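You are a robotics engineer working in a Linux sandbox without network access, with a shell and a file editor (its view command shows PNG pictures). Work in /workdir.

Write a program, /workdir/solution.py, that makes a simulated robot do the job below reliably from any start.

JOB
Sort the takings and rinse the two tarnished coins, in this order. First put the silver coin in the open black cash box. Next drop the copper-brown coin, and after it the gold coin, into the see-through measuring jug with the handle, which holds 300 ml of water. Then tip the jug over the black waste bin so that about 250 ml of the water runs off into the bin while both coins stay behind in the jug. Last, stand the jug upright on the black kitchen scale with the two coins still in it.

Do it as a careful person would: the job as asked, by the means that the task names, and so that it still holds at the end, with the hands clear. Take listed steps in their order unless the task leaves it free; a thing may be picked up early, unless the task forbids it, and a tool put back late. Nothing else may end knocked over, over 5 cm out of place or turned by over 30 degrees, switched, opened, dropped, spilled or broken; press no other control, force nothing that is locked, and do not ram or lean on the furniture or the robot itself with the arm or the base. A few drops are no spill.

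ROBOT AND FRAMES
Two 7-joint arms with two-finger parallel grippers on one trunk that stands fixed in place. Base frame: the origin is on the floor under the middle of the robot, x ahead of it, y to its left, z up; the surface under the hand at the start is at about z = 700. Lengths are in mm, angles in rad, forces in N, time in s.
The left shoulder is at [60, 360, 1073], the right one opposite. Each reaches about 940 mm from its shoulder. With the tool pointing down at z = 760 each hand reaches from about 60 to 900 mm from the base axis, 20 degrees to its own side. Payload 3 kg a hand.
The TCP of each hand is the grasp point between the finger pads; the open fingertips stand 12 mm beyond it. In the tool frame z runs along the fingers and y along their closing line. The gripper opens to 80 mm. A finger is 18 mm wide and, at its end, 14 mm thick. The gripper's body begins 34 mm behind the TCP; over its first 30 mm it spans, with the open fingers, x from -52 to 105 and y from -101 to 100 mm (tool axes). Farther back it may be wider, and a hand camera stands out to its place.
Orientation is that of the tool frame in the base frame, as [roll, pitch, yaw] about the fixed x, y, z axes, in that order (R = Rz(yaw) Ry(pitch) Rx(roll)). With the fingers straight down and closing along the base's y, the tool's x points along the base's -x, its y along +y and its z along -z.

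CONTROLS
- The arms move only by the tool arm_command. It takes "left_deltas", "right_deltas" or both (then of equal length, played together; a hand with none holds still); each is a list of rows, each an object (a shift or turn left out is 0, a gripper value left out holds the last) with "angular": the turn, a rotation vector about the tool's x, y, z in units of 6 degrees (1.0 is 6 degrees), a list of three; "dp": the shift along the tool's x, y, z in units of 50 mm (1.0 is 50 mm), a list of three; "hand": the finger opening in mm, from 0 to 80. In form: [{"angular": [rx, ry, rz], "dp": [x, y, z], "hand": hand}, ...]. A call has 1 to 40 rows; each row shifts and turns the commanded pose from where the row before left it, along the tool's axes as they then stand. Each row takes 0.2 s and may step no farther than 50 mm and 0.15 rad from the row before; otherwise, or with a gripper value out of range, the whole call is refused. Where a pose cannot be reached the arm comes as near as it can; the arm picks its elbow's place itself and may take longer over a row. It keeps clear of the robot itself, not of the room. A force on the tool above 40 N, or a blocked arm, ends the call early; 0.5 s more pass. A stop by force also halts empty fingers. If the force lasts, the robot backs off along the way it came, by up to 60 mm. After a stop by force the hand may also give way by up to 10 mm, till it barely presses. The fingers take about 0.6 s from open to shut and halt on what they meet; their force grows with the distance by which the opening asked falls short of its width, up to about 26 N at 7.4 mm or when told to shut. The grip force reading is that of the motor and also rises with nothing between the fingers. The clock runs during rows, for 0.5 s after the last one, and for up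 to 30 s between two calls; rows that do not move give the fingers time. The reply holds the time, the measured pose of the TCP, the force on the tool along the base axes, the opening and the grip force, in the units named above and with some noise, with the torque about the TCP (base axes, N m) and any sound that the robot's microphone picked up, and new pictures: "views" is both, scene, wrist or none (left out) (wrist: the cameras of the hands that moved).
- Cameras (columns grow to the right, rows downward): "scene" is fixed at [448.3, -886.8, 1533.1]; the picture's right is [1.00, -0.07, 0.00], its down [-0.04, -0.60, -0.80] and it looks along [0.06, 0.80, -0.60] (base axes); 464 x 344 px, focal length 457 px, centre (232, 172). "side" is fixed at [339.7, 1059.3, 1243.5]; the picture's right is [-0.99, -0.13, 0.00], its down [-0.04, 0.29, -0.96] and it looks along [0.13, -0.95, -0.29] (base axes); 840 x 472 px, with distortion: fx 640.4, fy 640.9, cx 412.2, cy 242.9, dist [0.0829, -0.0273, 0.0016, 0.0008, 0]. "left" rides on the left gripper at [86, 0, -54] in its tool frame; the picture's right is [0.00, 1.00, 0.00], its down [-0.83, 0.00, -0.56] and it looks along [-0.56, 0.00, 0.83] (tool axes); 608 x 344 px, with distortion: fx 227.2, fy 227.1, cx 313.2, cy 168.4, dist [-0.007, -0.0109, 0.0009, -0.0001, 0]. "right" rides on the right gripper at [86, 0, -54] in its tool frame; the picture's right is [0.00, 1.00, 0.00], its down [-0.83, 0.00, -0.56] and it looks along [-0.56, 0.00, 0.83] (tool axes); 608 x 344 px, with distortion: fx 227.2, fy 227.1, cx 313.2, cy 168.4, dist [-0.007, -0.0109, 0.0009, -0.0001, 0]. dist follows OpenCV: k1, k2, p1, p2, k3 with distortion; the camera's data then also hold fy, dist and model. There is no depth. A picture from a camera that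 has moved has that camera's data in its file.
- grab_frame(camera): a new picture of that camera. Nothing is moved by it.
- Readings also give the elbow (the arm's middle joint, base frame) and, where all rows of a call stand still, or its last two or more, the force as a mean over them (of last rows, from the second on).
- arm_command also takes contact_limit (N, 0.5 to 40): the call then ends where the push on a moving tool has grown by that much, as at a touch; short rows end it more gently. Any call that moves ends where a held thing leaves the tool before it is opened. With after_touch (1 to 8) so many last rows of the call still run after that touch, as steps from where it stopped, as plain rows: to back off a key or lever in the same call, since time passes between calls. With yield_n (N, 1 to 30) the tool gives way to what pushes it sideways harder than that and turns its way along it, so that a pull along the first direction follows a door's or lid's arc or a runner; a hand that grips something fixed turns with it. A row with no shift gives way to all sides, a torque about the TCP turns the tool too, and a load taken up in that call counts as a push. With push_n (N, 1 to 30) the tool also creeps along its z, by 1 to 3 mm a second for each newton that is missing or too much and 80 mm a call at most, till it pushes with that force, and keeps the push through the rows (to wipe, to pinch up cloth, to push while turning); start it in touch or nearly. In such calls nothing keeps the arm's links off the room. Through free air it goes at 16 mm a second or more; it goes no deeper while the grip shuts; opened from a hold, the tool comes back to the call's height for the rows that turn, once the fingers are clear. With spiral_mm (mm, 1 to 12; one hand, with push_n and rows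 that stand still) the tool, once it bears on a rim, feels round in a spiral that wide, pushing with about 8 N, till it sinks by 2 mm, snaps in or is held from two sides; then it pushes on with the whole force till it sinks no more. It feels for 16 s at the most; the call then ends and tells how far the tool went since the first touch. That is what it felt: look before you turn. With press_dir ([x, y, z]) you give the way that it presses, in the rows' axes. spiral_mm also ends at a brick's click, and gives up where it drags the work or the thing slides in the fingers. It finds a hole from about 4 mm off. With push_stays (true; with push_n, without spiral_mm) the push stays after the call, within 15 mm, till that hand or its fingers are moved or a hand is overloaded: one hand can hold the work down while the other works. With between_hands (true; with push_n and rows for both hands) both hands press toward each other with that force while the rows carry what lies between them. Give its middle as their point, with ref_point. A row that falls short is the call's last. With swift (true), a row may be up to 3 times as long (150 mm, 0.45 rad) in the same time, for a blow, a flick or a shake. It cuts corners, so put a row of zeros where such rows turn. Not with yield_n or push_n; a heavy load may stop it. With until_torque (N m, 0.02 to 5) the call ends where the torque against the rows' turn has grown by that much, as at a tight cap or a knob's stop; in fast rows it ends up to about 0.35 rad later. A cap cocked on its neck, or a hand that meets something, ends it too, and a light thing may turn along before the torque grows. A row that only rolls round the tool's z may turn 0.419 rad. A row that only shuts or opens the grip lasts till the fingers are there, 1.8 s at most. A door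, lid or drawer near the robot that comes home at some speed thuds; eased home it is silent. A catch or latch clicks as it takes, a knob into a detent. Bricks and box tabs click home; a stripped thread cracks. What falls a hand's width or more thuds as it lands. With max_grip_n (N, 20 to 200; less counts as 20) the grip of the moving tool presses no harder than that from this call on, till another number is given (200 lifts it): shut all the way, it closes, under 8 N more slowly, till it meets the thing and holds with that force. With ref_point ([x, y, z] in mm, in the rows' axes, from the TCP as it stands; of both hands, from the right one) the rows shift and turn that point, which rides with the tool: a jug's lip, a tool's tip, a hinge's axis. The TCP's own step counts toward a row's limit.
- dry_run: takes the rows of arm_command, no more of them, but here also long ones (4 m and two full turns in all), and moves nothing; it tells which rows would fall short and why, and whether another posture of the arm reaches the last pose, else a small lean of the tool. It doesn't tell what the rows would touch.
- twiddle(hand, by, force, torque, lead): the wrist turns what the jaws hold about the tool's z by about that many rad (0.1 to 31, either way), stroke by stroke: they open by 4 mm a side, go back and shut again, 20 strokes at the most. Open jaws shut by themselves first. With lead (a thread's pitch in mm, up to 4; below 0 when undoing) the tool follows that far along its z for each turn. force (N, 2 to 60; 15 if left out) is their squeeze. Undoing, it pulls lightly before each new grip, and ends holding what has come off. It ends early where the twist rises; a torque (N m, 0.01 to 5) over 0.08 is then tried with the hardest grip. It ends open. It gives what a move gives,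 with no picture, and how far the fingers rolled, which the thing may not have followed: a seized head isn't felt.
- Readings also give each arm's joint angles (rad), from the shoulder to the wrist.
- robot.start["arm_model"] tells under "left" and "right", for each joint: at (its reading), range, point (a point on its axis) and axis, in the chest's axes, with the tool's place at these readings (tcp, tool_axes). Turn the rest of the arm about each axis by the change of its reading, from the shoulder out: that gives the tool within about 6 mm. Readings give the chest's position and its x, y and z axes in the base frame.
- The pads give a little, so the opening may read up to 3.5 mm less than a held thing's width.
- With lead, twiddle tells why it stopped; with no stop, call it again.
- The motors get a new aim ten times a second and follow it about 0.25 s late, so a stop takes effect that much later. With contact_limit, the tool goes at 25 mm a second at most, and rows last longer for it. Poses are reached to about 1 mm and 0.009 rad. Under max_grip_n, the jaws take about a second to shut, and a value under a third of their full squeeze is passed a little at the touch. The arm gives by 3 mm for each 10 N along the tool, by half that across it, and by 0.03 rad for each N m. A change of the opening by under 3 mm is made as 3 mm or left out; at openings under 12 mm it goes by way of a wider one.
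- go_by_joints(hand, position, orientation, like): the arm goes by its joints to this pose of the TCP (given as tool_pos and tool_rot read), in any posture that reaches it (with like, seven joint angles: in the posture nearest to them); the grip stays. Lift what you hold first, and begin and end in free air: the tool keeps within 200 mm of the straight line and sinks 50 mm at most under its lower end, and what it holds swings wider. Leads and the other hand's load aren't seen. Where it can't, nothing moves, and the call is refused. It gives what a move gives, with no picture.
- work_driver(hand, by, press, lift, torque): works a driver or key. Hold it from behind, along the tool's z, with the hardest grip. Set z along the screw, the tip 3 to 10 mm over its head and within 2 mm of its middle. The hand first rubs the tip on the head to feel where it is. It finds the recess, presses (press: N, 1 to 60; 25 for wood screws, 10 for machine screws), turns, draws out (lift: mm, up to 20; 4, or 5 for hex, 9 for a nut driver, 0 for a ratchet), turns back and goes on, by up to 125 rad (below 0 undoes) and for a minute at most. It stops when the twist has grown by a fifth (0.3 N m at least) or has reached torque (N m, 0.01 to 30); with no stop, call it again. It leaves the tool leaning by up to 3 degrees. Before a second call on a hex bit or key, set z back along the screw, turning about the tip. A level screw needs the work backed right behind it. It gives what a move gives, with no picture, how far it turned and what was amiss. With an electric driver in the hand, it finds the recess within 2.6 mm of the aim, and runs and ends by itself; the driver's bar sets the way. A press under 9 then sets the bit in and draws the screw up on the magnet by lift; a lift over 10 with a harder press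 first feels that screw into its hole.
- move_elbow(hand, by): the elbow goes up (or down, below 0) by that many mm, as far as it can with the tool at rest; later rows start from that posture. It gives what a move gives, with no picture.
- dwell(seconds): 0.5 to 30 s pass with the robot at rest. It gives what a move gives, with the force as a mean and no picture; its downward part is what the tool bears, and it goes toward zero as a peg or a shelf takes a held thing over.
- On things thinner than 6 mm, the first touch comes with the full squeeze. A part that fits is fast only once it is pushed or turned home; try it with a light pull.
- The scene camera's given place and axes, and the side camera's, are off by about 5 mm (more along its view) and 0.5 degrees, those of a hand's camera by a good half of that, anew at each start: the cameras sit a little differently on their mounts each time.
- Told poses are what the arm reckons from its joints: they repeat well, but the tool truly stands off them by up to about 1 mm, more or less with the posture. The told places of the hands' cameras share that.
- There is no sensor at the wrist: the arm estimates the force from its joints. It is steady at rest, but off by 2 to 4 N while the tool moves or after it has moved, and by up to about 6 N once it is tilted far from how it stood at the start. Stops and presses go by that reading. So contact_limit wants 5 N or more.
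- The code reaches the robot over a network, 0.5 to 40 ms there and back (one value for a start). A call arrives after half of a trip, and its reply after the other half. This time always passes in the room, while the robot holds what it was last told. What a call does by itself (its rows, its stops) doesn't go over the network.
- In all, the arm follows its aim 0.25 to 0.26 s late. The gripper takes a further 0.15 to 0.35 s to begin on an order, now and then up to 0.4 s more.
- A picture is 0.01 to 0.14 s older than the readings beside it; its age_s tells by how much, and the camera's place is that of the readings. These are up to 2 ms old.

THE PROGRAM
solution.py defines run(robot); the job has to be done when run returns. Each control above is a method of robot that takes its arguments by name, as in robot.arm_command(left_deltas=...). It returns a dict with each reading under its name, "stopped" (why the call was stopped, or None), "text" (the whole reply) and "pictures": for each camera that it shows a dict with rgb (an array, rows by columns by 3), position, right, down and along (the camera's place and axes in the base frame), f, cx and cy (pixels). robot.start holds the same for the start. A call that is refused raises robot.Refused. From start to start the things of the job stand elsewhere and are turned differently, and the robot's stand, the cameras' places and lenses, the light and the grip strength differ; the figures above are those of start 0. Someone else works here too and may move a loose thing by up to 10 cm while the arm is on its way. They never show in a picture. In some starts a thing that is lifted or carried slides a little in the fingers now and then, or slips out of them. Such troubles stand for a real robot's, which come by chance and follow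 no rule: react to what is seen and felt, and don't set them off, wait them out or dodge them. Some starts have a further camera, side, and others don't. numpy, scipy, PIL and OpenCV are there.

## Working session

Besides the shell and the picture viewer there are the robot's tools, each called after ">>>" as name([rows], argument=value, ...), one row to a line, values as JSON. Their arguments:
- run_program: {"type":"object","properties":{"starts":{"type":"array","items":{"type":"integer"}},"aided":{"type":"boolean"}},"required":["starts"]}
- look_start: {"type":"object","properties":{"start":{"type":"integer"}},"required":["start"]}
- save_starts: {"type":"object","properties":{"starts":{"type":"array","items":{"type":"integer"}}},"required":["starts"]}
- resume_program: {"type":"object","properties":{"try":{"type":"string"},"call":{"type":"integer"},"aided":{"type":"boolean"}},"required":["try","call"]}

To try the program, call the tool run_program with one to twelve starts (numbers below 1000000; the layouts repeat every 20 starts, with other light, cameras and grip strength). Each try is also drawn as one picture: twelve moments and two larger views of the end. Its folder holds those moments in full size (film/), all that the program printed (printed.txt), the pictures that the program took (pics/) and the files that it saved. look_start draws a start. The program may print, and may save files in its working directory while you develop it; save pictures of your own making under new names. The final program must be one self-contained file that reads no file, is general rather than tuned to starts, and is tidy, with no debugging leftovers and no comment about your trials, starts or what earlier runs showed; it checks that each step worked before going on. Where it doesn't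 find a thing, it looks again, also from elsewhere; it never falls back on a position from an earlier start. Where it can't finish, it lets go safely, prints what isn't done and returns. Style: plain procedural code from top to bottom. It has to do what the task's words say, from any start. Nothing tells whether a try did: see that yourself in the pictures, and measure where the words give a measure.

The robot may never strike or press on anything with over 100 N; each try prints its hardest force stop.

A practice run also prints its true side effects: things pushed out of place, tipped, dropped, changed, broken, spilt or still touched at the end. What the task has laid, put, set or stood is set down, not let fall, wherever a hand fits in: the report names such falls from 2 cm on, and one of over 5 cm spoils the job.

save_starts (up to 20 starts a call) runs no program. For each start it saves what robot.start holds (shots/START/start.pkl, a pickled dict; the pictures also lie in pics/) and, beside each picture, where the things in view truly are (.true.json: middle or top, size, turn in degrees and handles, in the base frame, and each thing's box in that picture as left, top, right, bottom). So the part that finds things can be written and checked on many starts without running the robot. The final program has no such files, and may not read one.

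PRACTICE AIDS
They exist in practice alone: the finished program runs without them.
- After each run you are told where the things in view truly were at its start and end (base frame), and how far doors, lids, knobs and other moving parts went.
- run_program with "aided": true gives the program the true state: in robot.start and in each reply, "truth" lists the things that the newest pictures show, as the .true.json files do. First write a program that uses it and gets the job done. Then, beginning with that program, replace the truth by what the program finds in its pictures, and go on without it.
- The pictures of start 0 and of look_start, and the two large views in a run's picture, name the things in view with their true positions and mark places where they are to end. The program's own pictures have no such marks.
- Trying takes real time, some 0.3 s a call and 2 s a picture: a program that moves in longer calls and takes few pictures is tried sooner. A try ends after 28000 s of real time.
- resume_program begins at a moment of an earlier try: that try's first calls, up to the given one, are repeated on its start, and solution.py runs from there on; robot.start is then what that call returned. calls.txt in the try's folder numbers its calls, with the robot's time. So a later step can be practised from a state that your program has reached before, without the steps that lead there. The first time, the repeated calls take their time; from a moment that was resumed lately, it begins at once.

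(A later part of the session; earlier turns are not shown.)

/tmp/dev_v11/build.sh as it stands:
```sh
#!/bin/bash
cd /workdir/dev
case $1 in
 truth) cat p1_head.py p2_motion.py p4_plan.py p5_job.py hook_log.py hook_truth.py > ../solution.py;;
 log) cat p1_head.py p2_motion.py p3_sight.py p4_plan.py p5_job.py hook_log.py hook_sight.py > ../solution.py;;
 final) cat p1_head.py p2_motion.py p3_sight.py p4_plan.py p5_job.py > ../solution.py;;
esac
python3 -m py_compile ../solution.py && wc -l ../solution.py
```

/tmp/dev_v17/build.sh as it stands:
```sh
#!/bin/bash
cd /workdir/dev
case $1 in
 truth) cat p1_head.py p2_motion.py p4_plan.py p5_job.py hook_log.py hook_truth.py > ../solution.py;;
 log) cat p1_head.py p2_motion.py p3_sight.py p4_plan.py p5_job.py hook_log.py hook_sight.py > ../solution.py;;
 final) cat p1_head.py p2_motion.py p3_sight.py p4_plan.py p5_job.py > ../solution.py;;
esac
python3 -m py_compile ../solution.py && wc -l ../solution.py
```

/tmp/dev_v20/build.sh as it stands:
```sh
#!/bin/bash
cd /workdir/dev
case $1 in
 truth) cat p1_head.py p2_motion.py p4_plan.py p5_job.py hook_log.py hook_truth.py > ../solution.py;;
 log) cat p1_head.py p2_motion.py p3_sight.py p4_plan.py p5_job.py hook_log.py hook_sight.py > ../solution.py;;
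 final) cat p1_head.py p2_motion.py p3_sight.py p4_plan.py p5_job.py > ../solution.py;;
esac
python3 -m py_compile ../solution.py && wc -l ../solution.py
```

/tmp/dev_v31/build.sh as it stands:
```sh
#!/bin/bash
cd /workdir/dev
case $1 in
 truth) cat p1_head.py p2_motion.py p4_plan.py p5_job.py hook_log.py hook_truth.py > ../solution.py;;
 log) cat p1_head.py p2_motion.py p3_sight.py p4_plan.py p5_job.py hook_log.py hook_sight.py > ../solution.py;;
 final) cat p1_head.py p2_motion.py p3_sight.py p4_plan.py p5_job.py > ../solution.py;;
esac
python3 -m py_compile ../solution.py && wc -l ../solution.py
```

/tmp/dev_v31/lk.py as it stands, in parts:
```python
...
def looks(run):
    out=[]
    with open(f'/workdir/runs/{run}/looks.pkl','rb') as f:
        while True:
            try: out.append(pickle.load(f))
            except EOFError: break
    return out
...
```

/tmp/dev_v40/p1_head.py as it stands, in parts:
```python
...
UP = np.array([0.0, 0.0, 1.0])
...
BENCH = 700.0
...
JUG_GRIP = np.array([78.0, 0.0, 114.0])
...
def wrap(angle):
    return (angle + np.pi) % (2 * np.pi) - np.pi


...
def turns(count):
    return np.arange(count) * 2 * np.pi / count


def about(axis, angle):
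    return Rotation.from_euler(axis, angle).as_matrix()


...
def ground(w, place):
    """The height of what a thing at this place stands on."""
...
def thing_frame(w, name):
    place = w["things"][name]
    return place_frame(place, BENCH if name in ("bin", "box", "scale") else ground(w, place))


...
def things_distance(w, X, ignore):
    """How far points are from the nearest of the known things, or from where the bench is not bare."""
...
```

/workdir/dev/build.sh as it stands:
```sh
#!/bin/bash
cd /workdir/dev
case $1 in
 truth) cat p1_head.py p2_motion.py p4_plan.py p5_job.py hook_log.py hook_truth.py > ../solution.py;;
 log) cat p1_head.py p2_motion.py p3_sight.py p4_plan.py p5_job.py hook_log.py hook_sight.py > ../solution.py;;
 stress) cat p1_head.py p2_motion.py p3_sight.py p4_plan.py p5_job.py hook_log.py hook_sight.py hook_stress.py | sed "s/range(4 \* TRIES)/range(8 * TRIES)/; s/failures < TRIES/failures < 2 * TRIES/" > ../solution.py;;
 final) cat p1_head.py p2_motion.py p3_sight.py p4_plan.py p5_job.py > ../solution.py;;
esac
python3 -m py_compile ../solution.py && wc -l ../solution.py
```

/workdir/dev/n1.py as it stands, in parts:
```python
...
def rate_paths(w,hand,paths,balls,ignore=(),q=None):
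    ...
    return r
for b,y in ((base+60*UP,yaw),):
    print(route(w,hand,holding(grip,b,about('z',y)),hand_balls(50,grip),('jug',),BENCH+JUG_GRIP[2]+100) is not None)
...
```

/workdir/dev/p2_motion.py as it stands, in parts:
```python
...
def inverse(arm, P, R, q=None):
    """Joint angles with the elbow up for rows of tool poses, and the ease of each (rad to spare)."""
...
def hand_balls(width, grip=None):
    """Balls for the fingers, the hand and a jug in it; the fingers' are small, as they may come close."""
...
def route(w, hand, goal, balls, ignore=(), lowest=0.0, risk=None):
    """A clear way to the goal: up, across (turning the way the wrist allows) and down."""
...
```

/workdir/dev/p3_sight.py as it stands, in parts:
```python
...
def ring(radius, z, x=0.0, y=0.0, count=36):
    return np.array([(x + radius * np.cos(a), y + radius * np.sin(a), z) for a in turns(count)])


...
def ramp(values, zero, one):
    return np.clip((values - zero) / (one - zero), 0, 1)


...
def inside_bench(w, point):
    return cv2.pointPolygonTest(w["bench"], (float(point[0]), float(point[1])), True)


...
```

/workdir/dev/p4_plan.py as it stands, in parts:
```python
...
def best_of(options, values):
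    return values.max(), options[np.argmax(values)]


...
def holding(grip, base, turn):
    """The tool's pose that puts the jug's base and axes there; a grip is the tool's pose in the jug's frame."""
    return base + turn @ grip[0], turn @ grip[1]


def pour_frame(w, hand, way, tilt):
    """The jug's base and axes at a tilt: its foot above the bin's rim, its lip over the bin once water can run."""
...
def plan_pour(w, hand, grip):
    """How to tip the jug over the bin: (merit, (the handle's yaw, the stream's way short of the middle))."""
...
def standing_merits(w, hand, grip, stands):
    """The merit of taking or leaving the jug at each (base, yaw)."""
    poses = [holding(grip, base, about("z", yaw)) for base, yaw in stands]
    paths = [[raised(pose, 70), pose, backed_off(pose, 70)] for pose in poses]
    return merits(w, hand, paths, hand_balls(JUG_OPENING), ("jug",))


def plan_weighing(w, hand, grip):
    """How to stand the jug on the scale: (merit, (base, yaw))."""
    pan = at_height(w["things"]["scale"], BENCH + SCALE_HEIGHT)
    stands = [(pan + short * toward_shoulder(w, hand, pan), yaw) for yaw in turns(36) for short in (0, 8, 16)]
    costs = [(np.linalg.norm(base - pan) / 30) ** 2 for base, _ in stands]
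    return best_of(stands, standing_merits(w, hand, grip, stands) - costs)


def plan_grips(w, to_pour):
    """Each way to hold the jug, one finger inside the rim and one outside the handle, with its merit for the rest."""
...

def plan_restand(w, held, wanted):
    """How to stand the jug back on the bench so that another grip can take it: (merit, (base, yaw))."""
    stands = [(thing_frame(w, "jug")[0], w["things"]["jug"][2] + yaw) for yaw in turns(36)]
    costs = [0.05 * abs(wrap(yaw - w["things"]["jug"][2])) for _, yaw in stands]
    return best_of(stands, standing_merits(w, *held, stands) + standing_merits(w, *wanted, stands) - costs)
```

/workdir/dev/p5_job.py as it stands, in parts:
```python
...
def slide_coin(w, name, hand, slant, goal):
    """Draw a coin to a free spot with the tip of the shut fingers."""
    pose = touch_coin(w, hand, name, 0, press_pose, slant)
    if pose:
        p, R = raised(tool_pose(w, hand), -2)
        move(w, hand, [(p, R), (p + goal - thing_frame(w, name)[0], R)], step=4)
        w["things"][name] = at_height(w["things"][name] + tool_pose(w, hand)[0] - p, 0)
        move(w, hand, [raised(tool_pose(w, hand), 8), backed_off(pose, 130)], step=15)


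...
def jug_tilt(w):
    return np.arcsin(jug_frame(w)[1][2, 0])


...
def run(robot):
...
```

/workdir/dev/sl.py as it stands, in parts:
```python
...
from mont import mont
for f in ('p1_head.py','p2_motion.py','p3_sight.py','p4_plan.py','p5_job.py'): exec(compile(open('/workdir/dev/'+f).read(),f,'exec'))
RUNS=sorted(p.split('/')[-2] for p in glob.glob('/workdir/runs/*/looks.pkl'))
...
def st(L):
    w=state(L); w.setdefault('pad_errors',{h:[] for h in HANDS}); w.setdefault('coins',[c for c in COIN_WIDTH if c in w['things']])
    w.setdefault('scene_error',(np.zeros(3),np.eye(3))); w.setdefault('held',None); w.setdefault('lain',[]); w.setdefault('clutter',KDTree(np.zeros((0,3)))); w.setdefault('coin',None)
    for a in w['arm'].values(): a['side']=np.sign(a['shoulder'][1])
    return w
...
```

```bash
cd /workdir/dev; sed -i "s/^for b,y in ((base/import sl; sl.rate_paths=rate_paths\nfor b,y in ((base/" n1.py; python3 n1.py
```

```text
{'bin': array([890.51, 381.86,   0.  ]), 'jug': array([602.23,  84.14,   1.08]), 'scale': array([889.34,   2.24,  -2.36]), 'box': array([ 541.32, -165.76,   -0.94])} ('left', (array([ 76.1 ,  -0.  , 113.91]), array([[-0.  ,  1.  , -0.04],
       [ 1.  ,  0.  ,  0.  ],
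       [-0.  , -0.04, -1.  ]])))
-0.9270203051605943 [874.65   8.57 718.  ] 160.0
paths 120 ease max 0.14754577841351602 gap max 55.455049353450065 start gap [44.15]
path 110 0.14754577841351602 44.631007068951
   [ 755.9  453.7 1112.8] -1.04 [-0.02  0.53 -0.17  1.22  0.1   1.44 -1.22] [0.75] [44.63]
   [ 755.9  453.7 1113.5] -1.04 [-0.08  0.52 -0.08  1.22  0.06  1.44 -1.2 ] [0.75] [45.13]
   [ 759.27  423.76 1142.1 ] -0.88 [-0.07  0.53 -0.05  1.13  0.05  1.51 -0.99] [0.66] [62.19]
   [ 762.65  393.83 1142.1 ] -0.72 [-0.04  0.53 -0.03  1.13  0.04  1.5  -0.78] [0.66] [60.11]
   [ 766.02  363.89 1142.1 ] -0.56 [-0.    0.54 -0.02  1.12  0.04  1.5  -0.58] [0.65] [60.46]
   [ 769.4   333.96 1142.1 ] -0.39 [ 0.04  0.55 -0.02  1.11  0.04  1.5  -0.37] [0.64] [63.21]
   [ 772.77  304.02 1142.1 ] -0.23 [ 0.08  0.57 -0.01  1.08  0.05  1.5  -0.17] [0.61] [69.02]
   [ 776.14  274.09 1142.1 ] -0.07 [ 0.12  0.59 -0.01  1.04  0.05  1.51  0.03] [0.57] [78.26]
   [ 779.52  244.15 1142.1 ] 0.09 [ 0.16  0.62 -0.01  0.99  0.04  1.52  0.23] [0.52] [90.58]
   [ 782.89  214.21 1142.1 ] 0.25 [ 0.2   0.67 -0.02  0.91  0.04  1.54  0.44] [0.44] [102.78]
   [ 786.27  184.28 1104.18] 0.41 [ 0.24  0.69 -0.02  0.98  0.04  1.45  0.64] [0.51] [93.94]
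   [ 789.64  154.34 1062.01] 0.58 [ 0.28  0.73 -0.02  1.02  0.04  1.36  0.83] [0.55] [104.63]
   [ 793.02  124.41 1019.83] 0.74 [ 0.33  0.79 -0.03  1.02  0.04  1.3   1.03] [0.55] [132.02]
   [796.39  94.47 977.66] 0.90 [ 0.37  0.88 -0.05  0.98  0.05  1.25  1.22] [0.51] [136.07]
   [799.76  64.54 935.48] 1.06 [ 0.42  1.   -0.08  0.88  0.08  1.23  1.41] [0.41] [99.59]
   [803.14  34.6  914.  ] 1.22 [ 0.45  1.17 -0.11  0.62  0.11  1.32  1.61] [0.15] [78.09]
   [803.14  34.6  902.95] 1.22 [ 0.46  1.18 -0.12  0.64  0.11  1.29  1.61] [0.17] [67.05]
   [803.14  34.6  891.91] 1.22 [ 0.46  1.19 -0.13  0.65  0.12  1.27  1.6 ] [0.18] [56.]
   [803.14  34.6  891.91] 1.22 [ 0.46  1.19 -0.13  0.65  0.12  1.27  1.6 ] [0.18] [56.]
True
[602.23  84.14 700.  ] 1.4309170578780652
paths 120 ease max 0.748403202999661 gap max 12.47465407937758 start gap [44.15]
path 97 0.6507721415786949 -4.440894023815812
   [ 755.9  453.7 1112.1] -1.04 [-0.02  0.53 -0.17  1.22  0.1   1.44 -1.22] [0.75] [44.14]
   [ 755.9  453.7 1112.1] -1.04 [-0.08  0.52 -0.08  1.22  0.06  1.44 -1.2 ] [0.75] [44.14]
   [ 763.01  428.72 1112.1 ] -0.98 [-0.07  0.54 -0.04  1.19  0.04  1.44 -1.09] [0.72] [36.29]
   [ 769.39  404.02 1112.1 ] -0.91 [-0.05  0.56 -0.02  1.16  0.03  1.45 -0.99] [0.69] [32.63]
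   [ 774.35  379.86 1112.1 ] -0.85 [-0.03  0.57 -0.01  1.14  0.03  1.46 -0.89] [0.67] [32.33]
   [ 777.27  356.49 1112.1 ] -0.78 [ 0.    0.58 -0.01  1.12  0.03  1.46 -0.79] [0.65] [34.12]
   [ 777.62  334.1  1112.1 ] -0.72 [ 0.03  0.59 -0.    1.12  0.03  1.46 -0.7 ] [0.65] [38.97]
   [ 775.02  312.84 1093.08] -0.66 [ 0.06  0.57 -0.    1.19  0.03  1.4  -0.6 ] [0.72] [34.14]
   [ 769.22  292.81 1063.98] -0.59 [ 0.09  0.55 -0.    1.3   0.04  1.31 -0.51] [0.83] [8.04]
   [ 760.15  274.03 1034.88] -0.53 [ 0.12  0.54 -0.    1.4   0.04  1.22 -0.43] [0.93] [17.52]
   [ 747.88  256.47 1005.79] -0.46 [ 0.14  0.52 -0.    1.5   0.04  1.13 -0.34] [1.03] [37.76]
   [732.66 240.05 976.69] -0.40 [ 0.17  0.5  -0.    1.6   0.04  1.04 -0.25] [1.13] [37.98]
   [714.87 224.61 947.6 ] -0.33 [ 0.2   0.49 -0.    1.7   0.05  0.95 -0.16] [1.2] [28.76]
   [695.04 209.95 918.5 ] -0.27 [ 0.23  0.49 -0.    1.8   0.05  0.86 -0.08] [1.11] [44.59]
   [673.79 195.83 914.  ] -0.20 [ 0.26  0.44 -0.    1.88  0.05  0.82  0.01] [1.07] [56.65]
   [651.81 182.   914.  ] -0.14 [ 0.29  0.4  -0.    1.95  0.05  0.78  0.11] [1.03] [38.44]
   [651.81 182.   886.45] -0.14 [ 0.29  0.45 -0.    1.96  0.06  0.73  0.11] [0.98] [32.56]
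   [651.81 182.   858.91] -0.14 [ 0.29  0.5  -0.    1.96  0.06  0.68  0.1 ] [0.93] [38.75]
   [612.84 159.5  858.91] -0.14 [0.34 0.43 0.01 2.08 0.06 0.62 0.16] [0.87] [-4.44]
False
[602.23  84.14 700.  ] 1.0818512074791993
paths 120 ease max 0.748403202999661 gap max -0.928937347445526 start gap [44.15]
path 97 0.7409798424450069 -0.9289373474595095
   [ 755.9  453.7 1112.1] -1.04 [-0.02  0.53 -0.17  1.22  0.1   1.44 -1.22] [0.75] [44.14]
   [ 755.9  453.7 1112.1] -1.04 [-0.08  0.52 -0.08  1.22  0.06  1.44 -1.2 ] [0.75] [44.14]
   [ 759.61  427.56 1112.1 ] -1.00 [-0.07  0.52 -0.04  1.22  0.04  1.43 -1.12] [0.75] [39.17]
   [ 762.64  401.78 1112.1 ] -0.96 [-0.05  0.53 -0.02  1.21  0.03  1.43 -1.04] [0.74] [37.88]
   [ 764.32  376.72 1112.1 ] -0.92 [-0.03  0.53 -0.01  1.21  0.03  1.43 -0.96] [0.74] [39.84]
   [ 764.07  352.69 1112.1 ] -0.88 [ 0.    0.52 -0.    1.22  0.03  1.43 -0.88] [0.75] [43.75]
   [ 761.4   329.96 1112.1 ] -0.84 [ 0.03  0.51  0.    1.23  0.03  1.42 -0.81] [0.76] [51.82]
   [ 755.94  308.71 1099.11] -0.80 [ 0.06  0.49  0.    1.3   0.03  1.37 -0.74] [0.83] [41.75]
   [ 747.46  289.07 1069.26] -0.77 [ 0.09  0.47  0.    1.41  0.03  1.28 -0.68] [0.94] [25.15]
   [ 735.88  271.08 1039.41] -0.73 [ 0.12  0.45  0.    1.52  0.03  1.19 -0.61] [1.05] [37.43]
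   [ 721.28  254.7  1009.56] -0.69 [ 0.15  0.43  0.    1.62  0.04  1.1  -0.55] [1.15] [58.36]
   [703.89 239.81 979.71] -0.65 [ 0.17  0.42  0.    1.73  0.04  1.01 -0.49] [1.26] [46.53]
   [684.08 226.21 949.86] -0.61 [ 0.2   0.41  0.    1.83  0.04  0.92 -0.43] [1.17] [41.41]
   [662.33 213.64 920.01] -0.57 [ 0.23  0.4   0.    1.93  0.05  0.82 -0.37] [1.07] [57.09]
   [639.25 201.78 914.  ] -0.53 [ 0.26  0.36  0.    2.01  0.05  0.78 -0.3 ] [1.02] [51.62]
   [615.47 190.29 914.  ] -0.49 [ 0.29  0.31  0.    2.09  0.05  0.75 -0.24] [0.94] [41.83]
   [615.47 190.29 886.45] -0.49 [ 0.29  0.36  0.    2.1   0.05  0.69 -0.24] [0.94] [38.95]
   [615.47 190.29 858.91] -0.49 [ 0.29  0.41  0.    2.1   0.06  0.63 -0.24] [0.88] [43.53]
   [637.97 151.32 858.91] -0.49 [ 0.33  0.49  0.01  1.97  0.05  0.69 -0.19] [0.94] [-0.93]
False
```

```bash
cd /workdir/dev; python3 - <<'EOF'
s=open('p4_plan.py').read()
old=s[s.index("def plan_restand(w, held, wanted):"):]
new='''def plan_restand(w, held, wanted):
    """How to stand the jug back, or a little aside, so that another grip can take it: (merit, (base, yaw))."""
    (hand, grip), old, yaw = held, thing_frame(w, "jug")[0], w["things"]["jug"][2]
    bases = [base for base in old + ring(30, 0, count=6) if ground(w, base) == old[2] == BENCH
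             and inside_bench(w, base) > 65 and things_distance(w, base + UP, ("jug",)) > 65]
    stands = list(product([old, *bases], yaw + turns(36)))
    costs = [0.05 * abs(wrap(turned - yaw)) + np.linalg.norm(base - old) / 200 for base, turned in stands]
    hanging = [[holding(grip, base + 45 * UP, about("z", turned))] for base, turned in stands]
    costs += 3 * ramp(rate_paths(w, hand, hanging, hand_balls(50, grip), ("jug",))[2], 12, 0)
    return best_of(stands, standing_merits(w, *held, stands) + standing_merits(w, *wanted, stands) - costs)
'''
s=s.replace(old,new)
open('p4_plan.py','w').write(s)
EOF
cat > n2.py <<'EOF'
from sl import *
import sl
from multiprocessing import Pool
def one(run):
    try: Ls=looks(run)
    except Exception as e: return run+' unreadable'
    Ls=[L for L in Ls if L['tag']=='check_grip' and L['state'].get('held') and 'bench' in L['state'] and 'scale' in L['state']['things']]
    Ls=[L for L in Ls if abs(jug_tilt(st(L)))>1.2]
    if not Ls: return None
    w=st(Ls[-1]); hand,grip=w['held']
    way=plan_pour(w,hand,grip)[1]
    p,R=holding(grip,*pour_frame(w,hand,way,0.0)); q=inverse(w['arm'][hand],p[None],R[None])[0][0]
    w['now'].update({hand+'_tool_pos':p,hand+'_tool_rot':Rotation.from_matrix(R).as_euler('xyz'),hand+'_joint angles':q})
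    out=[]
    def ok(b,y): return route(w,hand,holding(grip,b,about('z',y)),hand_balls(50,grip),('jug',),BENCH+JUG_GRIP[2]+100) is not None
    v,(b,y)=plan_weighing(w,*w['held']); out.append('weigh %.2f %s'%(v,ok(b+60*UP,y)))
    t=time.time()
    for wanted in (plan_grips(w,False)[0][1:],w['held']):
        v,(b,y)=plan_restand(w,w['held'],wanted); out.append('restand %.2f shift %.0f %s'%(v,np.linalg.norm((b-w['things']['jug'])[:2]),ok(b+45*UP,y)))
    return '%s L%d %s %.1fs'%(run,int(run.split('start')[1])%20,' | '.join(out),time.time()-t)
if __name__=='__main__':
    with Pool(4) as P:
        for r in P.imap(one,[r for r in RUNS if r>='020']):
            if r: print(r,flush=True)
EOF
nproc; OMP_NUM_THREADS=1 timeout 560 python3 n2.py | sort -k2,2 | cut -c1-150
```

```text
2
039_start200 L0 weigh 0.00 True | restand 0.00 shift 0 True | restand 0.00 shift 0 True 6.5s
038_start201 L1 weigh -0.03 True | restand 0.00 shift 0 True | restand 0.00 shift 0 True 6.0s
046_start141 L1 weigh 0.00 True | restand 0.00 shift 0 True | restand 0.00 shift 0 True 6.3s
020_start90 L10 weigh 0.00 True | restand -0.01 shift 0 True | restand -0.01 shift 0 True 6.1s
033_start131 L11 weigh 0.00 True | restand 0.00 shift 0 True | restand 0.00 shift 0 True 6.9s
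020_start77 L17 weigh -0.89 True | restand -0.07 shift 0 True | restand -0.01 shift 0 True 6.5s
046_start137 L17 weigh -0.93 True | restand -0.07 shift 0 True | restand -0.07 shift 0 True 6.1s
046_start17 L17 weigh -1.04 True | restand -0.03 shift 0 True | restand -0.01 shift 0 True 5.8s
046_start57 L17 weigh -0.58 True | restand -0.07 shift 0 True | restand -0.01 shift 0 True 5.2s
020_start78 L18 weigh 0.00 True | restand -0.01 shift 0 True | restand -0.01 shift 0 True 5.7s
020_start82 L2 weigh -0.58 True | restand 0.00 shift 0 True | restand 0.00 shift 0 True 6.6s
038_start202 L2 weigh -0.56 True | restand 0.00 shift 0 True | restand 0.00 shift 0 True 6.2s
046_start143 L3 weigh 0.00 True | restand -0.02 shift 0 True | restand 0.00 shift 0 True 6.1s
020_start84 L4 weigh 0.00 True | restand -0.02 shift 0 True | restand 0.00 shift 0 True 5.3s
030_start104 L4 weigh 0.00 True | restand 0.00 shift 0 True | restand 0.00 shift 0 True 6.1s
039_start205 L5 weigh 0.00 True | restand 0.00 shift 0 True | restand 0.00 shift 0 True 5.9s
020_start86 L6 weigh 0.00 True | restand 0.00 shift 0 True | restand 0.00 shift 0 True 6.2s
039_start206 L6 weigh 0.00 True | restand -0.01 shift 0 True | restand -0.01 shift 0 True 6.0s
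039_start207 L7 weigh 0.00 True | restand 0.00 shift 0 True | restand 0.00 shift 0 True 6.0s
033_start128 L8 weigh 0.00 True | restand 0.00 shift 0 True | restand 0.00 shift 0 True 6.8s
```

```bash
cd /workdir/runs; head -30 042_start137/trace.txt | cut -c1-250; head -45 040_start137/calls.txt | paste - - -; cat 042_start137/calls.txt | head -3;  tail -20 042_start137/solution.py
```

```text
1 0.1 s grab_frame	2 0.1 s grab_frame	3 0.2 s grab_frame
4 3.3 s arm_command	5 5.3 s arm_command	6 5.3 s grab_frame
7 7.5 s arm_command	8 7.5 s grab_frame	9 10.7 s arm_command
10 13.9 s arm_command	11 13.9 s grab_frame	12 16.1 s arm_command
13 16.2 s grab_frame	14 27.7 s arm_command	15 28.8 s arm_command
16 32.7 s arm_command	17 32.7 s grab_frame	18 32.8 s grab_frame
19 32.8 s grab_frame	20 34.1 s arm_command	21 34.1 s grab_frame
22 36.2 s arm_command	23 36.2 s grab_frame	24 38.2 s arm_command
25 40.5 s arm_command	26 42.1 s arm_command	27 43.2 s arm_command
28 45.3 s arm_command	29 49.5 s arm_command	30 50.6 s arm_command
31 56.4 s arm_command	32 56.5 s grab_frame	33 56.5 s grab_frame
34 56.5 s grab_frame	35 58.7 s arm_command	36 58.8 s grab_frame
37 60.3 s arm_command	38 61.4 s arm_command	39 61.4 s grab_frame
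40 61.4 s grab_frame	41 61.5 s grab_frame	42 66.7 s arm_command
43 69.9 s arm_command	44 69.9 s grab_frame	45 72.3 s arm_command
1 0.1 s grab_frame
2 0.1 s grab_frame
3 0.2 s grab_frame
def run(robot):
    def show(r):
        print([(k, r[k]) for k in r if k.startswith("left_") and k.split("_", 1)[1] in ("tool_pos", "tool_rot", "ft_force", "grip_width", "grasp_force")], r["stopped"])
        print([(t["centre"], t.get("tilt")) for t in (r.get("truth") or {"things": []})["things"] if t["name"] == "coin"] if isinstance(r.get("truth"), dict) else [(t["centre"], t.get("tilt")) for t in r.get("truth") or [] if t["name"] == "coin"])
    show(robot.start)
    robot.grab_frame(camera="left")
    show(robot.arm_command(left_deltas=[{"hand": 0}], views="wrist"))head: cannot open '042_start137/trace.txt' for reading: No such file or directory
```

```bash
cd /workdir/dev; ./build.sh stress
```

```text
1749 ../solution.py
```

>>> run_program(starts=[217,223,208,211], aided=true)

```text
start 217: the program ran to its end; ended at 796 s after 452 calls; force stops 0; side effects: none; picture: runs/047_start217/film.png
truly, at the start (base frame, mm): coin middle [515.0, 161.0, 701.0], turned 92.0 degrees; cash box middle [541.0, -167.0, 726.0], turned -54.0 degrees; coin middle [416.0, 36.0, 701.0], turned 104.0 degrees; measuring jug middle [609.0, 100.0, 772.0], turned 61.0 degrees; coin middle [675.0, 315.0, 701.0], turned -135.0 degrees; waste bin middle [891.0, 382.0, 835.0], turned -135.0 degrees; kitchen scale pan top [890.0, 2.0, 718.0], turned -135.0 degrees
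truly, at the end (base frame, mm): coin middle [488.0, -121.0, 705.0], turned 141.0 degrees; cash box middle [541.0, -167.0, 727.0], turned -54.0 degrees; coin middle [901.0, -17.0, 723.0], turned 72.0 degrees; measuring jug middle [864.0, 12.0, 790.0], turned 153.0 degrees; coin middle [912.0, 5.0, 723.0], turned 114.0 degrees; waste bin middle [891.0, 382.0, 835.0], turned -135.0 degrees; kitchen scale pan top [890.0, 2.0, 718.0], turned -135.0 degrees
truly, parts that move: cash box lid turns from 0 (shut) to 105 (open) degrees: 105 at the start, 105 to 105 on the way, 105 at the end; kitchen scale tare button slides from 0 (shut) to 2 (open) mm: -0 at the start, -0 to -0 on the way, -0 at the end; cash box key turns from 0 (shut) to 90 (open) degrees: 0 at the start, 0 to 0 on the way, 0 at the end; cupboard door turns from 0 (shut) to 110 (open) degrees: 0 at the start, 0 to 0 on the way, 0 at the end; mailer lid turns from 0 (shut) to 125 (open) degrees: -0 at the start, -0 to -0 on the way, -0 at the end; glass cleaner trigger turns from 0 (shut) to 20 (open) degrees: -0 at the start, -0 to -0 on the way, -0 at the end; equals key slides from 0 (shut) to 2 (open) mm: -0 at the start, -0 to -0 on the way, -0 at the end; minus key slides from 0 (shut) to 2 (open) mm: -0 at the start, -0 to -0 on the way, -0 at the end
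Done: the silver coin into the cash box
Held up: the copper coin has left the fingers and is not to be seen.
Held up: these were not found: copper.
Done: the copper coin into the jug
Done: the gold coin into the jug
Done: pouring the water off
Done: the jug onto the scale

start 223: the program ran to its end; ended at 1402 s after 785 calls; force stops 1, the hardest at 40 N; side effects: none; picture: runs/047_start223/film.png
truly, at the start (base frame, mm): coin middle [461.0, 153.0, 701.0], turned -164.0 degrees; cash box middle [570.0, -250.0, 726.0], turned -46.0 degrees; coin middle [392.0, 81.0, 701.0], turned 65.0 degrees; measuring jug middle [594.0, 114.0, 772.0], turned 46.0 degrees; coin middle [640.0, 350.0, 701.0], turned -135.0 degrees; waste bin middle [856.0, 417.0, 835.0], turned -135.0 degrees; kitchen scale pan top [854.0, 37.0, 718.0], turned -135.0 degrees
truly, at the end (base frame, mm): coin middle [595.0, -275.0, 705.0], turned -163.0 degrees; cash box middle [564.0, -244.0, 727.0], turned -46.0 degrees; coin middle [859.0, 2.0, 723.0], turned -14.0 degrees; measuring jug middle [842.0, 47.0, 790.0], turned 127.0 degrees; coin middle [880.0, 15.0, 723.0], turned -177.0 degrees; waste bin middle [856.0, 417.0, 835.0], turned -135.0 degrees; kitchen scale pan top [854.0, 37.0, 718.0], turned -135.0 degrees
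truly, parts that move: cash box lid turns from 0 (shut) to 105 (open) degrees: 105 at the start, 105 to 105 on the way, 105 at the end; glass cleaner trigger turns from 0 (shut) to 20 (open) degrees: -0 at the start, -0 to -0 on the way, -0 at the end; kitchen scale tare button slides from 0 (shut) to 2 (open) mm: -0 at the start, -0 to -0 on the way, -0 at the end; cupboard door turns from 0 (shut) to 110 (open) degrees: 0 at the start, 0 to 0 on the way, 0 at the end; cash box key turns from 0 (shut) to 90 (open) degrees: 0 at the start, 0 to 0 on the way, 0 at the end; mailer lid turns from 0 (shut) to 125 (open) degrees: -0 at the start, -0 to -0 on the way, -0 at the end; equals key slides from 0 (shut) to 2 (open) mm: -0 at the start, -0 to -0 on the way, -0 at the end; plus key slides from 0 (shut) to 2 (open) mm: -0 at the start, -0 to -0 on the way, -0 at the end
Held up: the silver coin has left the fingers and is not to be seen.
Held up: these were not found: silver.
Done: the silver coin into the cash box
Held up: the copper coin has left the fingers and is not to be seen.
Held up: these were not found: copper.
Done: the copper coin into the jug
Held up: the gold coin has left the fingers and is not to be seen.
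Held up: these were not found: gold.
Done: the gold coin into the jug
Done: pouring the water off
Done: the jug onto the scale

start 208: the program ran to its end; ended at 1287 s after 642 calls; force stops 1, the hardest at 40 N; side effects: none; picture: runs/047_start208/film.png
truly, at the start (base frame, mm): coin middle [394.0, -138.0, 701.0], turned 13.0 degrees; cash box middle [661.0, -253.0, 726.0], turned 180.0 degrees; coin middle [405.0, -250.0, 701.0], turned -90.0 degrees; measuring jug middle [530.0, -49.0, 772.0], turned 65.0 degrees; coin middle [405.0, 150.0, 701.0], turned -90.0 degrees; waste bin middle [510.0, 350.0, 835.0], turned -90.0 degrees; kitchen scale pan top [778.0, 80.0, 718.0], turned -90.0 degrees; cash box lid middle [660.0, -383.0, 834.0], turned to 105.0 degrees (shut 0.0, open 105.0)
truly, at the end (base frame, mm): coin middle [660.0, -241.0, 705.0], turned 71.0 degrees; cash box middle [661.0, -253.0, 727.0], turned 180.0 degrees; coin middle [771.0, 49.0, 723.0], turned 108.0 degrees; measuring jug middle [787.0, 95.0, 790.0], turned 72.0 degrees; coin middle [771.0, 47.0, 725.0], turned 117.0 degrees; waste bin middle [510.0, 350.0, 835.0], turned -90.0 degrees; kitchen scale pan top [778.0, 80.0, 718.0], turned -90.0 degrees
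truly, parts that move: cash box lid turns from 0 (shut) to 105 (open) degrees: 105 at the start, 105 to 105 on the way, 105 at the end; cash box key turns from 0 (shut) to 90 (open) degrees: 0 at the start, 0 to 0 on the way, 0 at the end; kitchen scale tare button slides from 0 (shut) to 2 (open) mm: -0 at the start, -0 to -0 on the way, -0 at the end; cupboard door turns from 0 (shut) to 110 (open) degrees: 0 at the start, 0 to 0 on the way, 0 at the end; mailer lid turns from 0 (shut) to 125 (open) degrees: -0 at the start, -0 to -0 on the way, -0 at the end; equals key slides from 0 (shut) to 2 (open) mm: -0 at the start, -0 to -0 on the way, -0 at the end; plus key slides from 0 (shut) to 2 (open) mm: -0 at the start, -0 to -0 on the way, -0 at the end; minus key slides from 0 (shut) to 2 (open) mm: -0 at the start, -0 to -0 on the way, -0 at the end
Held up: the silver coin has left the fingers and is not to be seen.
Held up: these were not found: silver.
Done: the silver coin into the cash box
Held up: the copper coin has left the fingers and is not to be seen.
Held up: these were not found: copper.
Done: the copper coin into the jug
Held up: the gold coin has left the fingers and is not to be seen.
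Held up: these were not found: gold.
Done: the gold coin into the jug
Done: pouring the water off
Done: the jug onto the scale

start 211: the program ran to its end; ended at 1412 s after 693 calls; force stops 0; side effects: none; picture: runs/047_start211/film.png
truly, at the start (base frame, mm): coin middle [453.0, 79.0, 701.0], turned 109.0 degrees; cash box middle [547.0, -348.0, 726.0], turned 131.0 degrees; coin middle [369.0, 1.0, 701.0], turned 126.0 degrees; measuring jug middle [534.0, 11.0, 772.0], turned -135.0 degrees; coin middle [605.0, 244.0, 701.0], turned -135.0 degrees; waste bin middle [820.0, 311.0, 835.0], turned -135.0 degrees; kitchen scale pan top [819.0, -69.0, 718.0], turned -135.0 degrees
truly, at the end (base frame, mm): coin middle [492.0, -250.0, 705.0], turned -56.0 degrees; cash box middle [476.0, -278.0, 727.0], turned 150.0 degrees; coin middle [846.0, -95.0, 723.0], turned 129.0 degrees; measuring jug middle [809.0, -65.0, 790.0], turned 150.0 degrees; coin middle [857.0, -73.0, 723.0], turned -120.0 degrees; waste bin middle [820.0, 311.0, 835.0], turned -135.0 degrees
truly, parts that move: glass cleaner trigger turns from 0 (shut) to 20 (open) degrees: -0 at the start, -0 to -0 on the way, -0 at the end; kitchen scale tare button slides from 0 (shut) to 2 (open) mm: -0 at the start, -0 to -0 on the way, -0 at the end; cash box key turns from 0 (shut) to 90 (open) degrees: 0 at the start, 0 to 0 on the way, 0 at the end; cupboard door turns from 0 (shut) to 110 (open) degrees: 0 at the start, 0 to 0 on the way, 0 at the end; cash box lid turns from 0 (shut) to 105 (open) degrees: 105 at the start, 105 to 105 on the way, 105 at the end; mailer lid turns from 0 (shut) to 125 (open) degrees: -0 at the start, -0 to -0 on the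 way, -0 at the end; equals key slides from 0 (shut) to 2 (open) mm: -0 at the start, -0 to -0 on the way, -0 at the end; plus key slides from 0 (shut) to 2 (open) mm: -0 at the start, -0 to -0 on the way, -0 at the end
Held up: the silver coin has left the fingers and is not to be seen.
Held up: these were not found: silver.
Done: the silver coin into the cash box
Held up: the copper coin has left the fingers and is not to be seen.
Held up: these were not found: copper.
Held up: these were not found: copper.
Held up: these were not found: copper.
Done: the copper coin into the jug
Held up: the gold coin has left the fingers and is not to be seen.
Held up: these were not found: gold.
Done: the gold coin into the jug
Done: pouring the water off
Done: the jug onto the scale
```

```bash
cd /workdir/runs; for r in 047_start223 047_start208; do echo == $r; grep -n -i -B9 -A5 -E "above 40|40 N|overload|limit of" $r/trace.txt | sed 's/ q \[[^]]*\]//' | cut -c1-330 | head -40; done; grep -h -o -E "stopped[^\[]*" 047_start2*/trace.txt | sed 's/[0-9.]\+/N/g' | sort | uniq -c | cut -c1-250
```

```text
== 047_start223
306-  check silver 0.9 silver e1.6 y0
307-334 572.0 move<reach<touch_coin<slide_coin right 2 [524.0, -175.6, 798.2] [2.863, 0.0, -2.37] F [-0.7, -0.1, 1.4] w 0.0  
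308-  check silver 0.5 silver e1.1 y0
309-336 575.3 move<reach<touch_coin<slide_coin right 11 [511.2, -160.1, 728.2] [2.854, -0.002, -2.37] F [-0.7, -0.7, 0.4] w 0.0  
310-337 576.0 move<reach<touch_coin<slide_coin right 1 [509.4, -160.1, 728.1] [2.862, 0.0, -2.37] F [-0.5, -0.2, 1.9] w 0.0  
311-338 576.7 move<reach<touch_coin<slide_coin right 1 [510.1, -159.1, 727.2] [2.862, 0.0, -2.37] F [-1.4, 0.2, 2.6] w 0.0  
312-339 579.3 move<<genexpr><touch_down<touch_coin right 14 [510.8, -160.0, 721.6] [2.864, 0.0, -2.37] F [-0.7, -0.1, 2.8] w 0.0 stopped in row 11 (right hand): the force on the tool changed by as much as was asked; the commanded pose now lies on the row's line, as far along as the tool got 
313-340 580.8 move<<genexpr><touch_down<touch_coin right 9 [510.8, -160.1, 721.6] [2.864, 0.0, -2.37] F [-1.1, -0.3, 3.5] w 0.0 stopped in row 4 (right hand): the force on the tool changed by as much as was asked; the commanded pose now lies on the row's line, as far along as the tool got 
314-   TRUTH silver moved [ 518. -166.] -> [ 527. -184.] [527.0, -184.0, 705.0] -154.0 180
315:341 582.9 move<slide_coin<slide_coin<move_coin right 29 [519.4, -181.0, 721.5] [2.866, 0.002, -2.37] F [-1.4, -0.8, 5.0] w 0.0 stopped in row 8 (right hand): the force on the tool passed its limit at 40 N (the readings are from after the stop); the commanded pose is now the measured one 
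316-342 585.4 move<slide_coin<slide_coin<move_coin right 10 [535.2, -184.7, 845.6] [2.864, 0.002, -2.37] F [-1.3, -0.4, 0.0] w 0.0  
317-  PINCH silver [ 525. -187.    0.] -10.31 right [0.79 0.  ]
318-  SLIDE silver right [ 0.77  0.   -0.28] [ 525. -187.    0.] [ 545. -267.  704.]
319-343 591.5 move<reach<travel<touch_coin right 1 [543.8, -206.5, 845.5] [2.855, 0.0, -2.37] F [-1.5, 0.4, 1.1] w 0.0  
320-  check jug 0.5 jug e2.3 y2
== 047_start208
475-542 1114.3 move<reach<touch_coin<pick_up_coin left 4 [466.9, 67.5, 719.7] [3.141, 0.091, 2.094] F [0.0, 0.9, 1.1] w 42.0  
476-543 1115.0 move<reach<touch_coin<pick_up_coin left 1 [466.4, 66.6, 719.7] [-3.138, 0.103, 2.095] F [0.0, 0.7, 1.3] w 42.0  
477-544 1117.5 move<<genexpr><touch_down<touch_coin left 14 [466.3, 66.3, 712.9] [-3.14, 0.103, 2.095] F [0.1, 0.3, 1.2] w 42.0 stopped in row 10 (left hand): the force on the tool changed by as much as was asked; the commanded pose now lies on the row's line, as far along as the tool got 
478-545 1118.8 move<<genexpr><touch_down<touch_coin left 8 [466.5, 66.5, 712.9] [-3.14, 0.103, 2.095] F [0.1, 0.3, 1.1] w 42.0 stopped in row 4 (left hand): the force on the tool changed by as much as was asked; the commanded pose now lies on the row's line, as far along as the tool got 
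479-546 1120.4 set_opening<pick_up_coin<move_coin<run left 1 [466.4, 66.5, 712.9] [-3.14, 0.103, 2.095] F [0.0, 0.3, 1.0] w 21.2  
480-547 1121.7 move<pick_up_coin<move_coin<run left 4 [466.7, 67.7, 724.9] [3.136, 0.099, 2.094] F [-0.5, 0.4, -0.5] w 21.2  
481-   TRUTH gold moved [466.  70.] -> [464.  74.] [464.0, 74.0, 746.0] -14.0 180
482-548 1123.0 move<pick_up_coin<move_coin<run left 4 [464.5, 71.4, 757.5] [-3.136, 0.098, 2.096] F [0.6, 0.3, 0.3] w 21.2  
483-   TRUTH gold moved [464.  74.] -> [501.  32.] [501.0, 32.0, 846.0] -132.0 174
484:549 1128.3 move<reach<deliver_coin<move_coin left 22 [497.5, 31.9, 857.6] [3.138, 0.098, 0.005] F [1.2, 1.0, 2.0] w 21.2 stopped in row 22 (left hand): the force on the tool passed its limit at 40 N (the readings are from after the stop); the commanded pose is now the measured one 
485-   TRUTH gold moved [501.  32.] -> [478.  32.] [478.0, 32.0, 701.0] -58.0 0
486-550 1129.5 set_opening<coin_arrived<coin_arrived<move_coin left 1 [497.5, 31.9, 857.6] [3.138, 0.098, 0.005] F [1.3, 0.7, 0.6] w 42.4  
487-551 1131.0 lift_elbow<travel<go_and_look<coin_arrived left 0 [497.3, 32.0, 857.2] [3.138, 0.098, 0.005] F [1.7, 0.8, 0.4] w 42.4  
488-552 1137.0 move<reach<travel<go_and_look left 26 [417.7, 31.5, 930.5] [3.138, 0.0, 3.14] F [-0.2, -0.1, 0.5] w 42.4  
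489-  arrived gold released False -> False calls 4 [478.0, 32.0, 701.0] gold e2.7 y0
     72 stopped in row N (left hand): the force on the tool changed by as much as was asked; the commanded pose now lies on the row's line, as far along as the tool got 
      1 stopped in row N (left hand): the force on the tool passed its limit at N N (the readings are from after the stop); the commanded pose is now the measured one 
      3 stopped in row N (left hand): the held thing left the tool; the commanded pose is now the measured one 
     86 stopped in row N (right hand): the force on the tool changed by as much as was asked; the commanded pose now lies on the row's line, as far along as the tool got 
      1 stopped in row N (right hand): the force on the tool passed its limit at N N (the readings are from after the stop); the commanded pose is now the measured one 
      2 stopped in row N (right hand): the held thing left the tool; the commanded pose is now the measured one 
```

```bash
cd /workdir/runs; grep -n -E "TRUTH jug|check jug|SHIFT|SURVEY|DROP|PINCH|SLIDE" 047_start208/trace.txt | cut -c1-170 | sed -n '20,75p'; echo; sed -n 285,345p 047_start223/trace.txt | grep -E "PINCH|SLIDE|DROP|TRUTH|arrived|SURVEY|check box|TOPPLE" | cut -c1-200;  grep -E "TRUTH box|SURVEY" 047_start223/trace.txt | cut -c1-400 | head -4
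```

```text
168:  PINCH copper [ 402. -247.    0.] 0.0 left [0. 0.]
171:  check jug 1.5 jug e2.0 y-2
185:  DROP copper flat [ 414. -217.  700.] gap 36 from 25
190:  PINCH copper [ 412. -216.    0.] 0.0 left [0. 0.]
192:  check jug 5.7 jug e3.6 y2
207:  DROP copper edge [ 450. -161.  700.] gap 72 from 80
224:  SURVEY missing ['copper'] ['bin e2.8 y0', 'jug e2.0 y0', 'scale e3.5 y0', 'box e1.9 y-0', 'gold e2.9 y0', 'copper e11.7 y0'] {'bin': [507.52, 351.37, 0.0], 'jug': [
231:  SURVEY missing ['copper'] ['bin e2.5 y0', 'jug e1.4 y0', 'scale e2.8 y0', 'box e1.6 y-0', 'gold e2.9 y0', 'copper e11.7 y0'] {'bin': [507.89, 351.31, 0.0], 'jug': [
239:  SURVEY missing ['copper'] ['bin e2.0 y0', 'jug e1.5 y0', 'scale e2.8 y0', 'box e1.9 y0', 'gold e2.9 y0', 'copper e11.7 y0'] {'bin': [508.48, 351.38, 0.0], 'jug': [5
259:  SURVEY missing [] ['bin e2.8 y0', 'jug e1.9 y0', 'scale e3.4 y-0', 'box e1.7 y-0', 'gold e2.9 y0', 'copper e1.8 y0'] {'bin': [507.42, 351.14, 0.0], 'jug': [522.09, 
260:  PINCH copper [ 471. -149.    0.] -1.94 left [0.39 0.38]
261:  SLIDE copper left [6.8  0.5  0.28] [ 471. -149.    0.] [ 431. -169.  700.]
268:  check jug 1.6 jug e1.2 y-1
280:  PINCH copper [ 432. -169.    0.] -0.11 left [0.26 0.  ]
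283:  check jug 2.5 jug e1.4 y2
297:  DROP copper flat [ 508. -180.  700.] gap 27 from 140
302:  PINCH copper [ 506. -179.    0.] -10.42 left [2.23 0.  ]
303:  SLIDE copper left [ 3.66 -0.75 -0.28] [ 506. -179.    0.] [ 446. -199.  700.]
306:  check jug 3.7 jug e1.6 y1
318:  PINCH copper [ 448. -198.    0.] 0.0 left [0.26 0.  ]
321:  check jug 5.6 jug e3.9 y3
336:  check jug 5.4 jug e0.7 y0
343:  PINCH gold [402. 149.   0.] 0.0 right [0.13 0.  ]
348:  check jug 2.0 jug e1.0 y-0
360:   TRUTH jug moved [524. -62.] -> [526. -67.] [531.0, -54.0, 772.0] 71.0 0
366:  DROP gold flat [456. -66. 700.] gap 18 from 140
371:  PINCH gold [463. -65.   0.] -12.14 right [ 2.49 -0.17]
372:  SHIFT jug
377:  check jug 13.0 jug e2.5 y-1
379:  check jug 0.5 jug e2.3 y-1
388:   TRUTH jug moved [531. -68.] -> [563.  23.] [567.0, 37.0, 815.0] 72.0 0
397:  PINCH gold [463. -65.   0.] 0.0 right [1.18 0.  ]
400:  check jug 3.9 jug e2.7 y3
415:  DROP gold edge [449.  85. 700.] gap 71 from 65
433:  SURVEY missing ['gold'] ['bin e2.7 y0', 'jug e2.7 y1', 'scale e3.5 y-0', 'box e1.6 y-0', 'gold e11.4 y0'] {'bin': [507.4, 350.66, 0.0], 'jug': [560.93, 25.02, 1.27]
440:  SURVEY missing ['gold'] ['bin e2.3 y0', 'jug e2.4 y1', 'scale e3.0 y-0', 'box e1.3 y-0', 'gold e11.4 y0'] {'bin': [507.85, 350.88, 0.0], 'jug': [561.24, 25.46, 1.27
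449:  SURVEY missing ['gold'] ['bin e1.9 y0', 'jug e2.3 y1', 'scale e2.9 y-0', 'box e2.9 y0', 'gold e11.4 y0'] {'bin': [508.43, 351.11, 0.0], 'jug': [561.35, 25.42, 1.27]
465:  SURVEY missing [] ['bin e2.7 y0', 'jug e2.6 y1', 'scale e3.5 y0', 'box e1.4 y-1', 'gold e2.1 y0'] {'bin': [507.32, 349.79, 0.0], 'jug': [561.04, 25.35, 1.27], 'scal
466:  PINCH gold [463.  67.   0.] -1.03 left [5.24 0.1 ]
470:  check jug 5.3 jug e1.9 y-2
490:  PINCH gold [475.  33.   0.] -11.03 left [0.65 0.17]
491:  SLIDE gold right [6.27 0.5  0.28] [475.  33.   0.] [435.  33. 700.]
495:  check jug 5.6 jug e1.1 y1
506:  PINCH gold [436.  33.   0.] -0.16 right [5.63 0.1 ]
509:  check jug 0.7 jug e0.7 y2
525:  check jug 1.8 jug e0.4 y-0
535:  check jug 3.1 jug e2.8 y-0
537:  check jug 1.0 jug e2.9 y-1
545:   TRUTH jug moved [564.  25.] -> [486. 430.] [482.0, 444.0, 1068.0] 107.0 1
551:   TRUTH jug moved [486. 430.] -> [481. 453.] [477.0, 467.0, 1096.0] 108.0 46
555:   TRUTH jug moved [481. 453.] -> [479. 456.] [475.0, 470.0, 1096.0] 108.0 47
564:   TRUTH jug moved [481. 455.] -> [482. 448.] [477.0, 461.0, 1089.0] 109.0 62
569:   TRUTH jug moved [482. 448.] -> [485. 440.] [480.0, 453.0, 1082.0] 111.0 73
573:   TRUTH jug moved [485. 440.] -> [489. 432.] [483.0, 445.0, 1077.0] 116.0 78
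577:   TRUTH jug moved [489. 432.] -> [480. 452.] [476.0, 466.0, 1094.0] 108.0 50
581:   TRUTH jug moved [480. 452.] -> [487. 429.] [483.0, 443.0, 1071.0] 107.0 1

   TRUTH silver moved [ 515. -162.] -> [ 517. -166.] [517.0, -166.0, 705.0] -154.0 180
  PINCH silver [ 554. -261.    0.] -0.15 right [0.52 0.  ]
  PINCH silver [ 516. -165.    0.] -10.62 right [4.45 0.  ]
  SLIDE silver right [ 0.77  0.   -0.28] [ 516. -165.    0.] [ 556. -265.  704.]
   TRUTH silver moved [ 518. -166.] -> [ 527. -184.] [527.0, -184.0, 705.0] -154.0 180
  PINCH silver [ 525. -187.    0.] -10.31 right [0.79 0.  ]
  SLIDE silver right [ 0.77  0.   -0.28] [ 525. -187.    0.] [ 545. -267.  704.]
   TRUTH silver moved [ 527. -184.] -> [ 542. -259.] [542.0, -259.0, 705.0] -155.0 180
  PINCH silver [ 543. -267.    0.] -0.35 right [0.92 0.  ]
  SURVEY missing [] ['bin e1.9 y0', 'jug e2.5 y-1', 'scale e0.5 y-0', 'box e0.3 y0', 'silver e1.5 y0', 'gold e2.2 y0', 'copper e1.5 y0'] {'bin': [856.79, 418.74, 0.0], 'jug': [583.53, 106.25, 0.79], 'scale': [853.57, 37.19, 3.92], 'box': [570.19, -249.8, -0.8], 'silver': [459.5, 153.0, 0.0], 'gold': [638.0, 351.0, 0.0], 'copper': [390.5, 81.0, 0.0]}
  SURVEY missing ['silver'] ['bin e2.3 y0', 'jug e2.2 y-0', 'scale e0.8 y-0', 'box e0.7 y0', 'silver e11.1 y0', 'gold e2.5 y0', 'copper e2.5 y0'] {'bin': [856.85, 419.12, 0.0], 'jug': [583.72, 105.98, 0.8], 'scale': [853.19, 36.94, -2.36], 'box': [569.6, -250.62, -0.8], 'silver': [516.3, 0.8, 0.0], 'gold': [641.16, 352.22, 0.0], 'copper': [391.2, 83.32, 0.0]}
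  SURVEY missing ['silver'] ['bin e1.7 y0', 'jug e2.1 y-0', 'scale e0.9 y-0', 'box e0.6 y0', 'silver e11.1 y0', 'gold e2.5 y0', 'copper e2.5 y0'] {'bin': [856.0, 418.67, 0.0], 'jug': [583.54, 105.79, 0.8], 'scale': [853.17, 37.3, -2.36], 'box': [569.53, -250.32, -0.8], 'silver': [516.3, 0.8, 0.0], 'gold': [641.16, 352.22, 0.0], 'copper': [391.2, 83.32, 0.0]}
  SURVEY missing ['silver'] ['bin e1.7 y0', 'jug e2.0 y-0', 'scale e0.7 y-0', 'box e0.4 y0', 'silver e11.1 y0', 'gold e1.1 y0', 'copper e2.5 y0'] {'bin': [856.26, 418.65, 0.0], 'jug': [583.66, 105.74, 0.8], 'scale': [853.44, 37.43, 3.92], 'box': [570.02, -250.4, -0.8], 'silver': [516.3, 0.8, 0.0], 'gold': [639.5, 351.0, 0.0], 'copper': [391.2, 83.32, 0.0]}
```

```bash
cd /workdir/dev; python3 - <<'EOF'
s=open('p5_job.py').read()
s=s.replace('''[(p, R), (p + goal - thing_frame(w, name)[0], R)], step=4)''','''[(p, R), (p + goal - thing_frame(w, name)[0], R)], step=4, contact_limit=22)''')
open('p5_job.py','w').write(s)
EOF
./build.sh stress
```

```text
1749 ../solution.py
```

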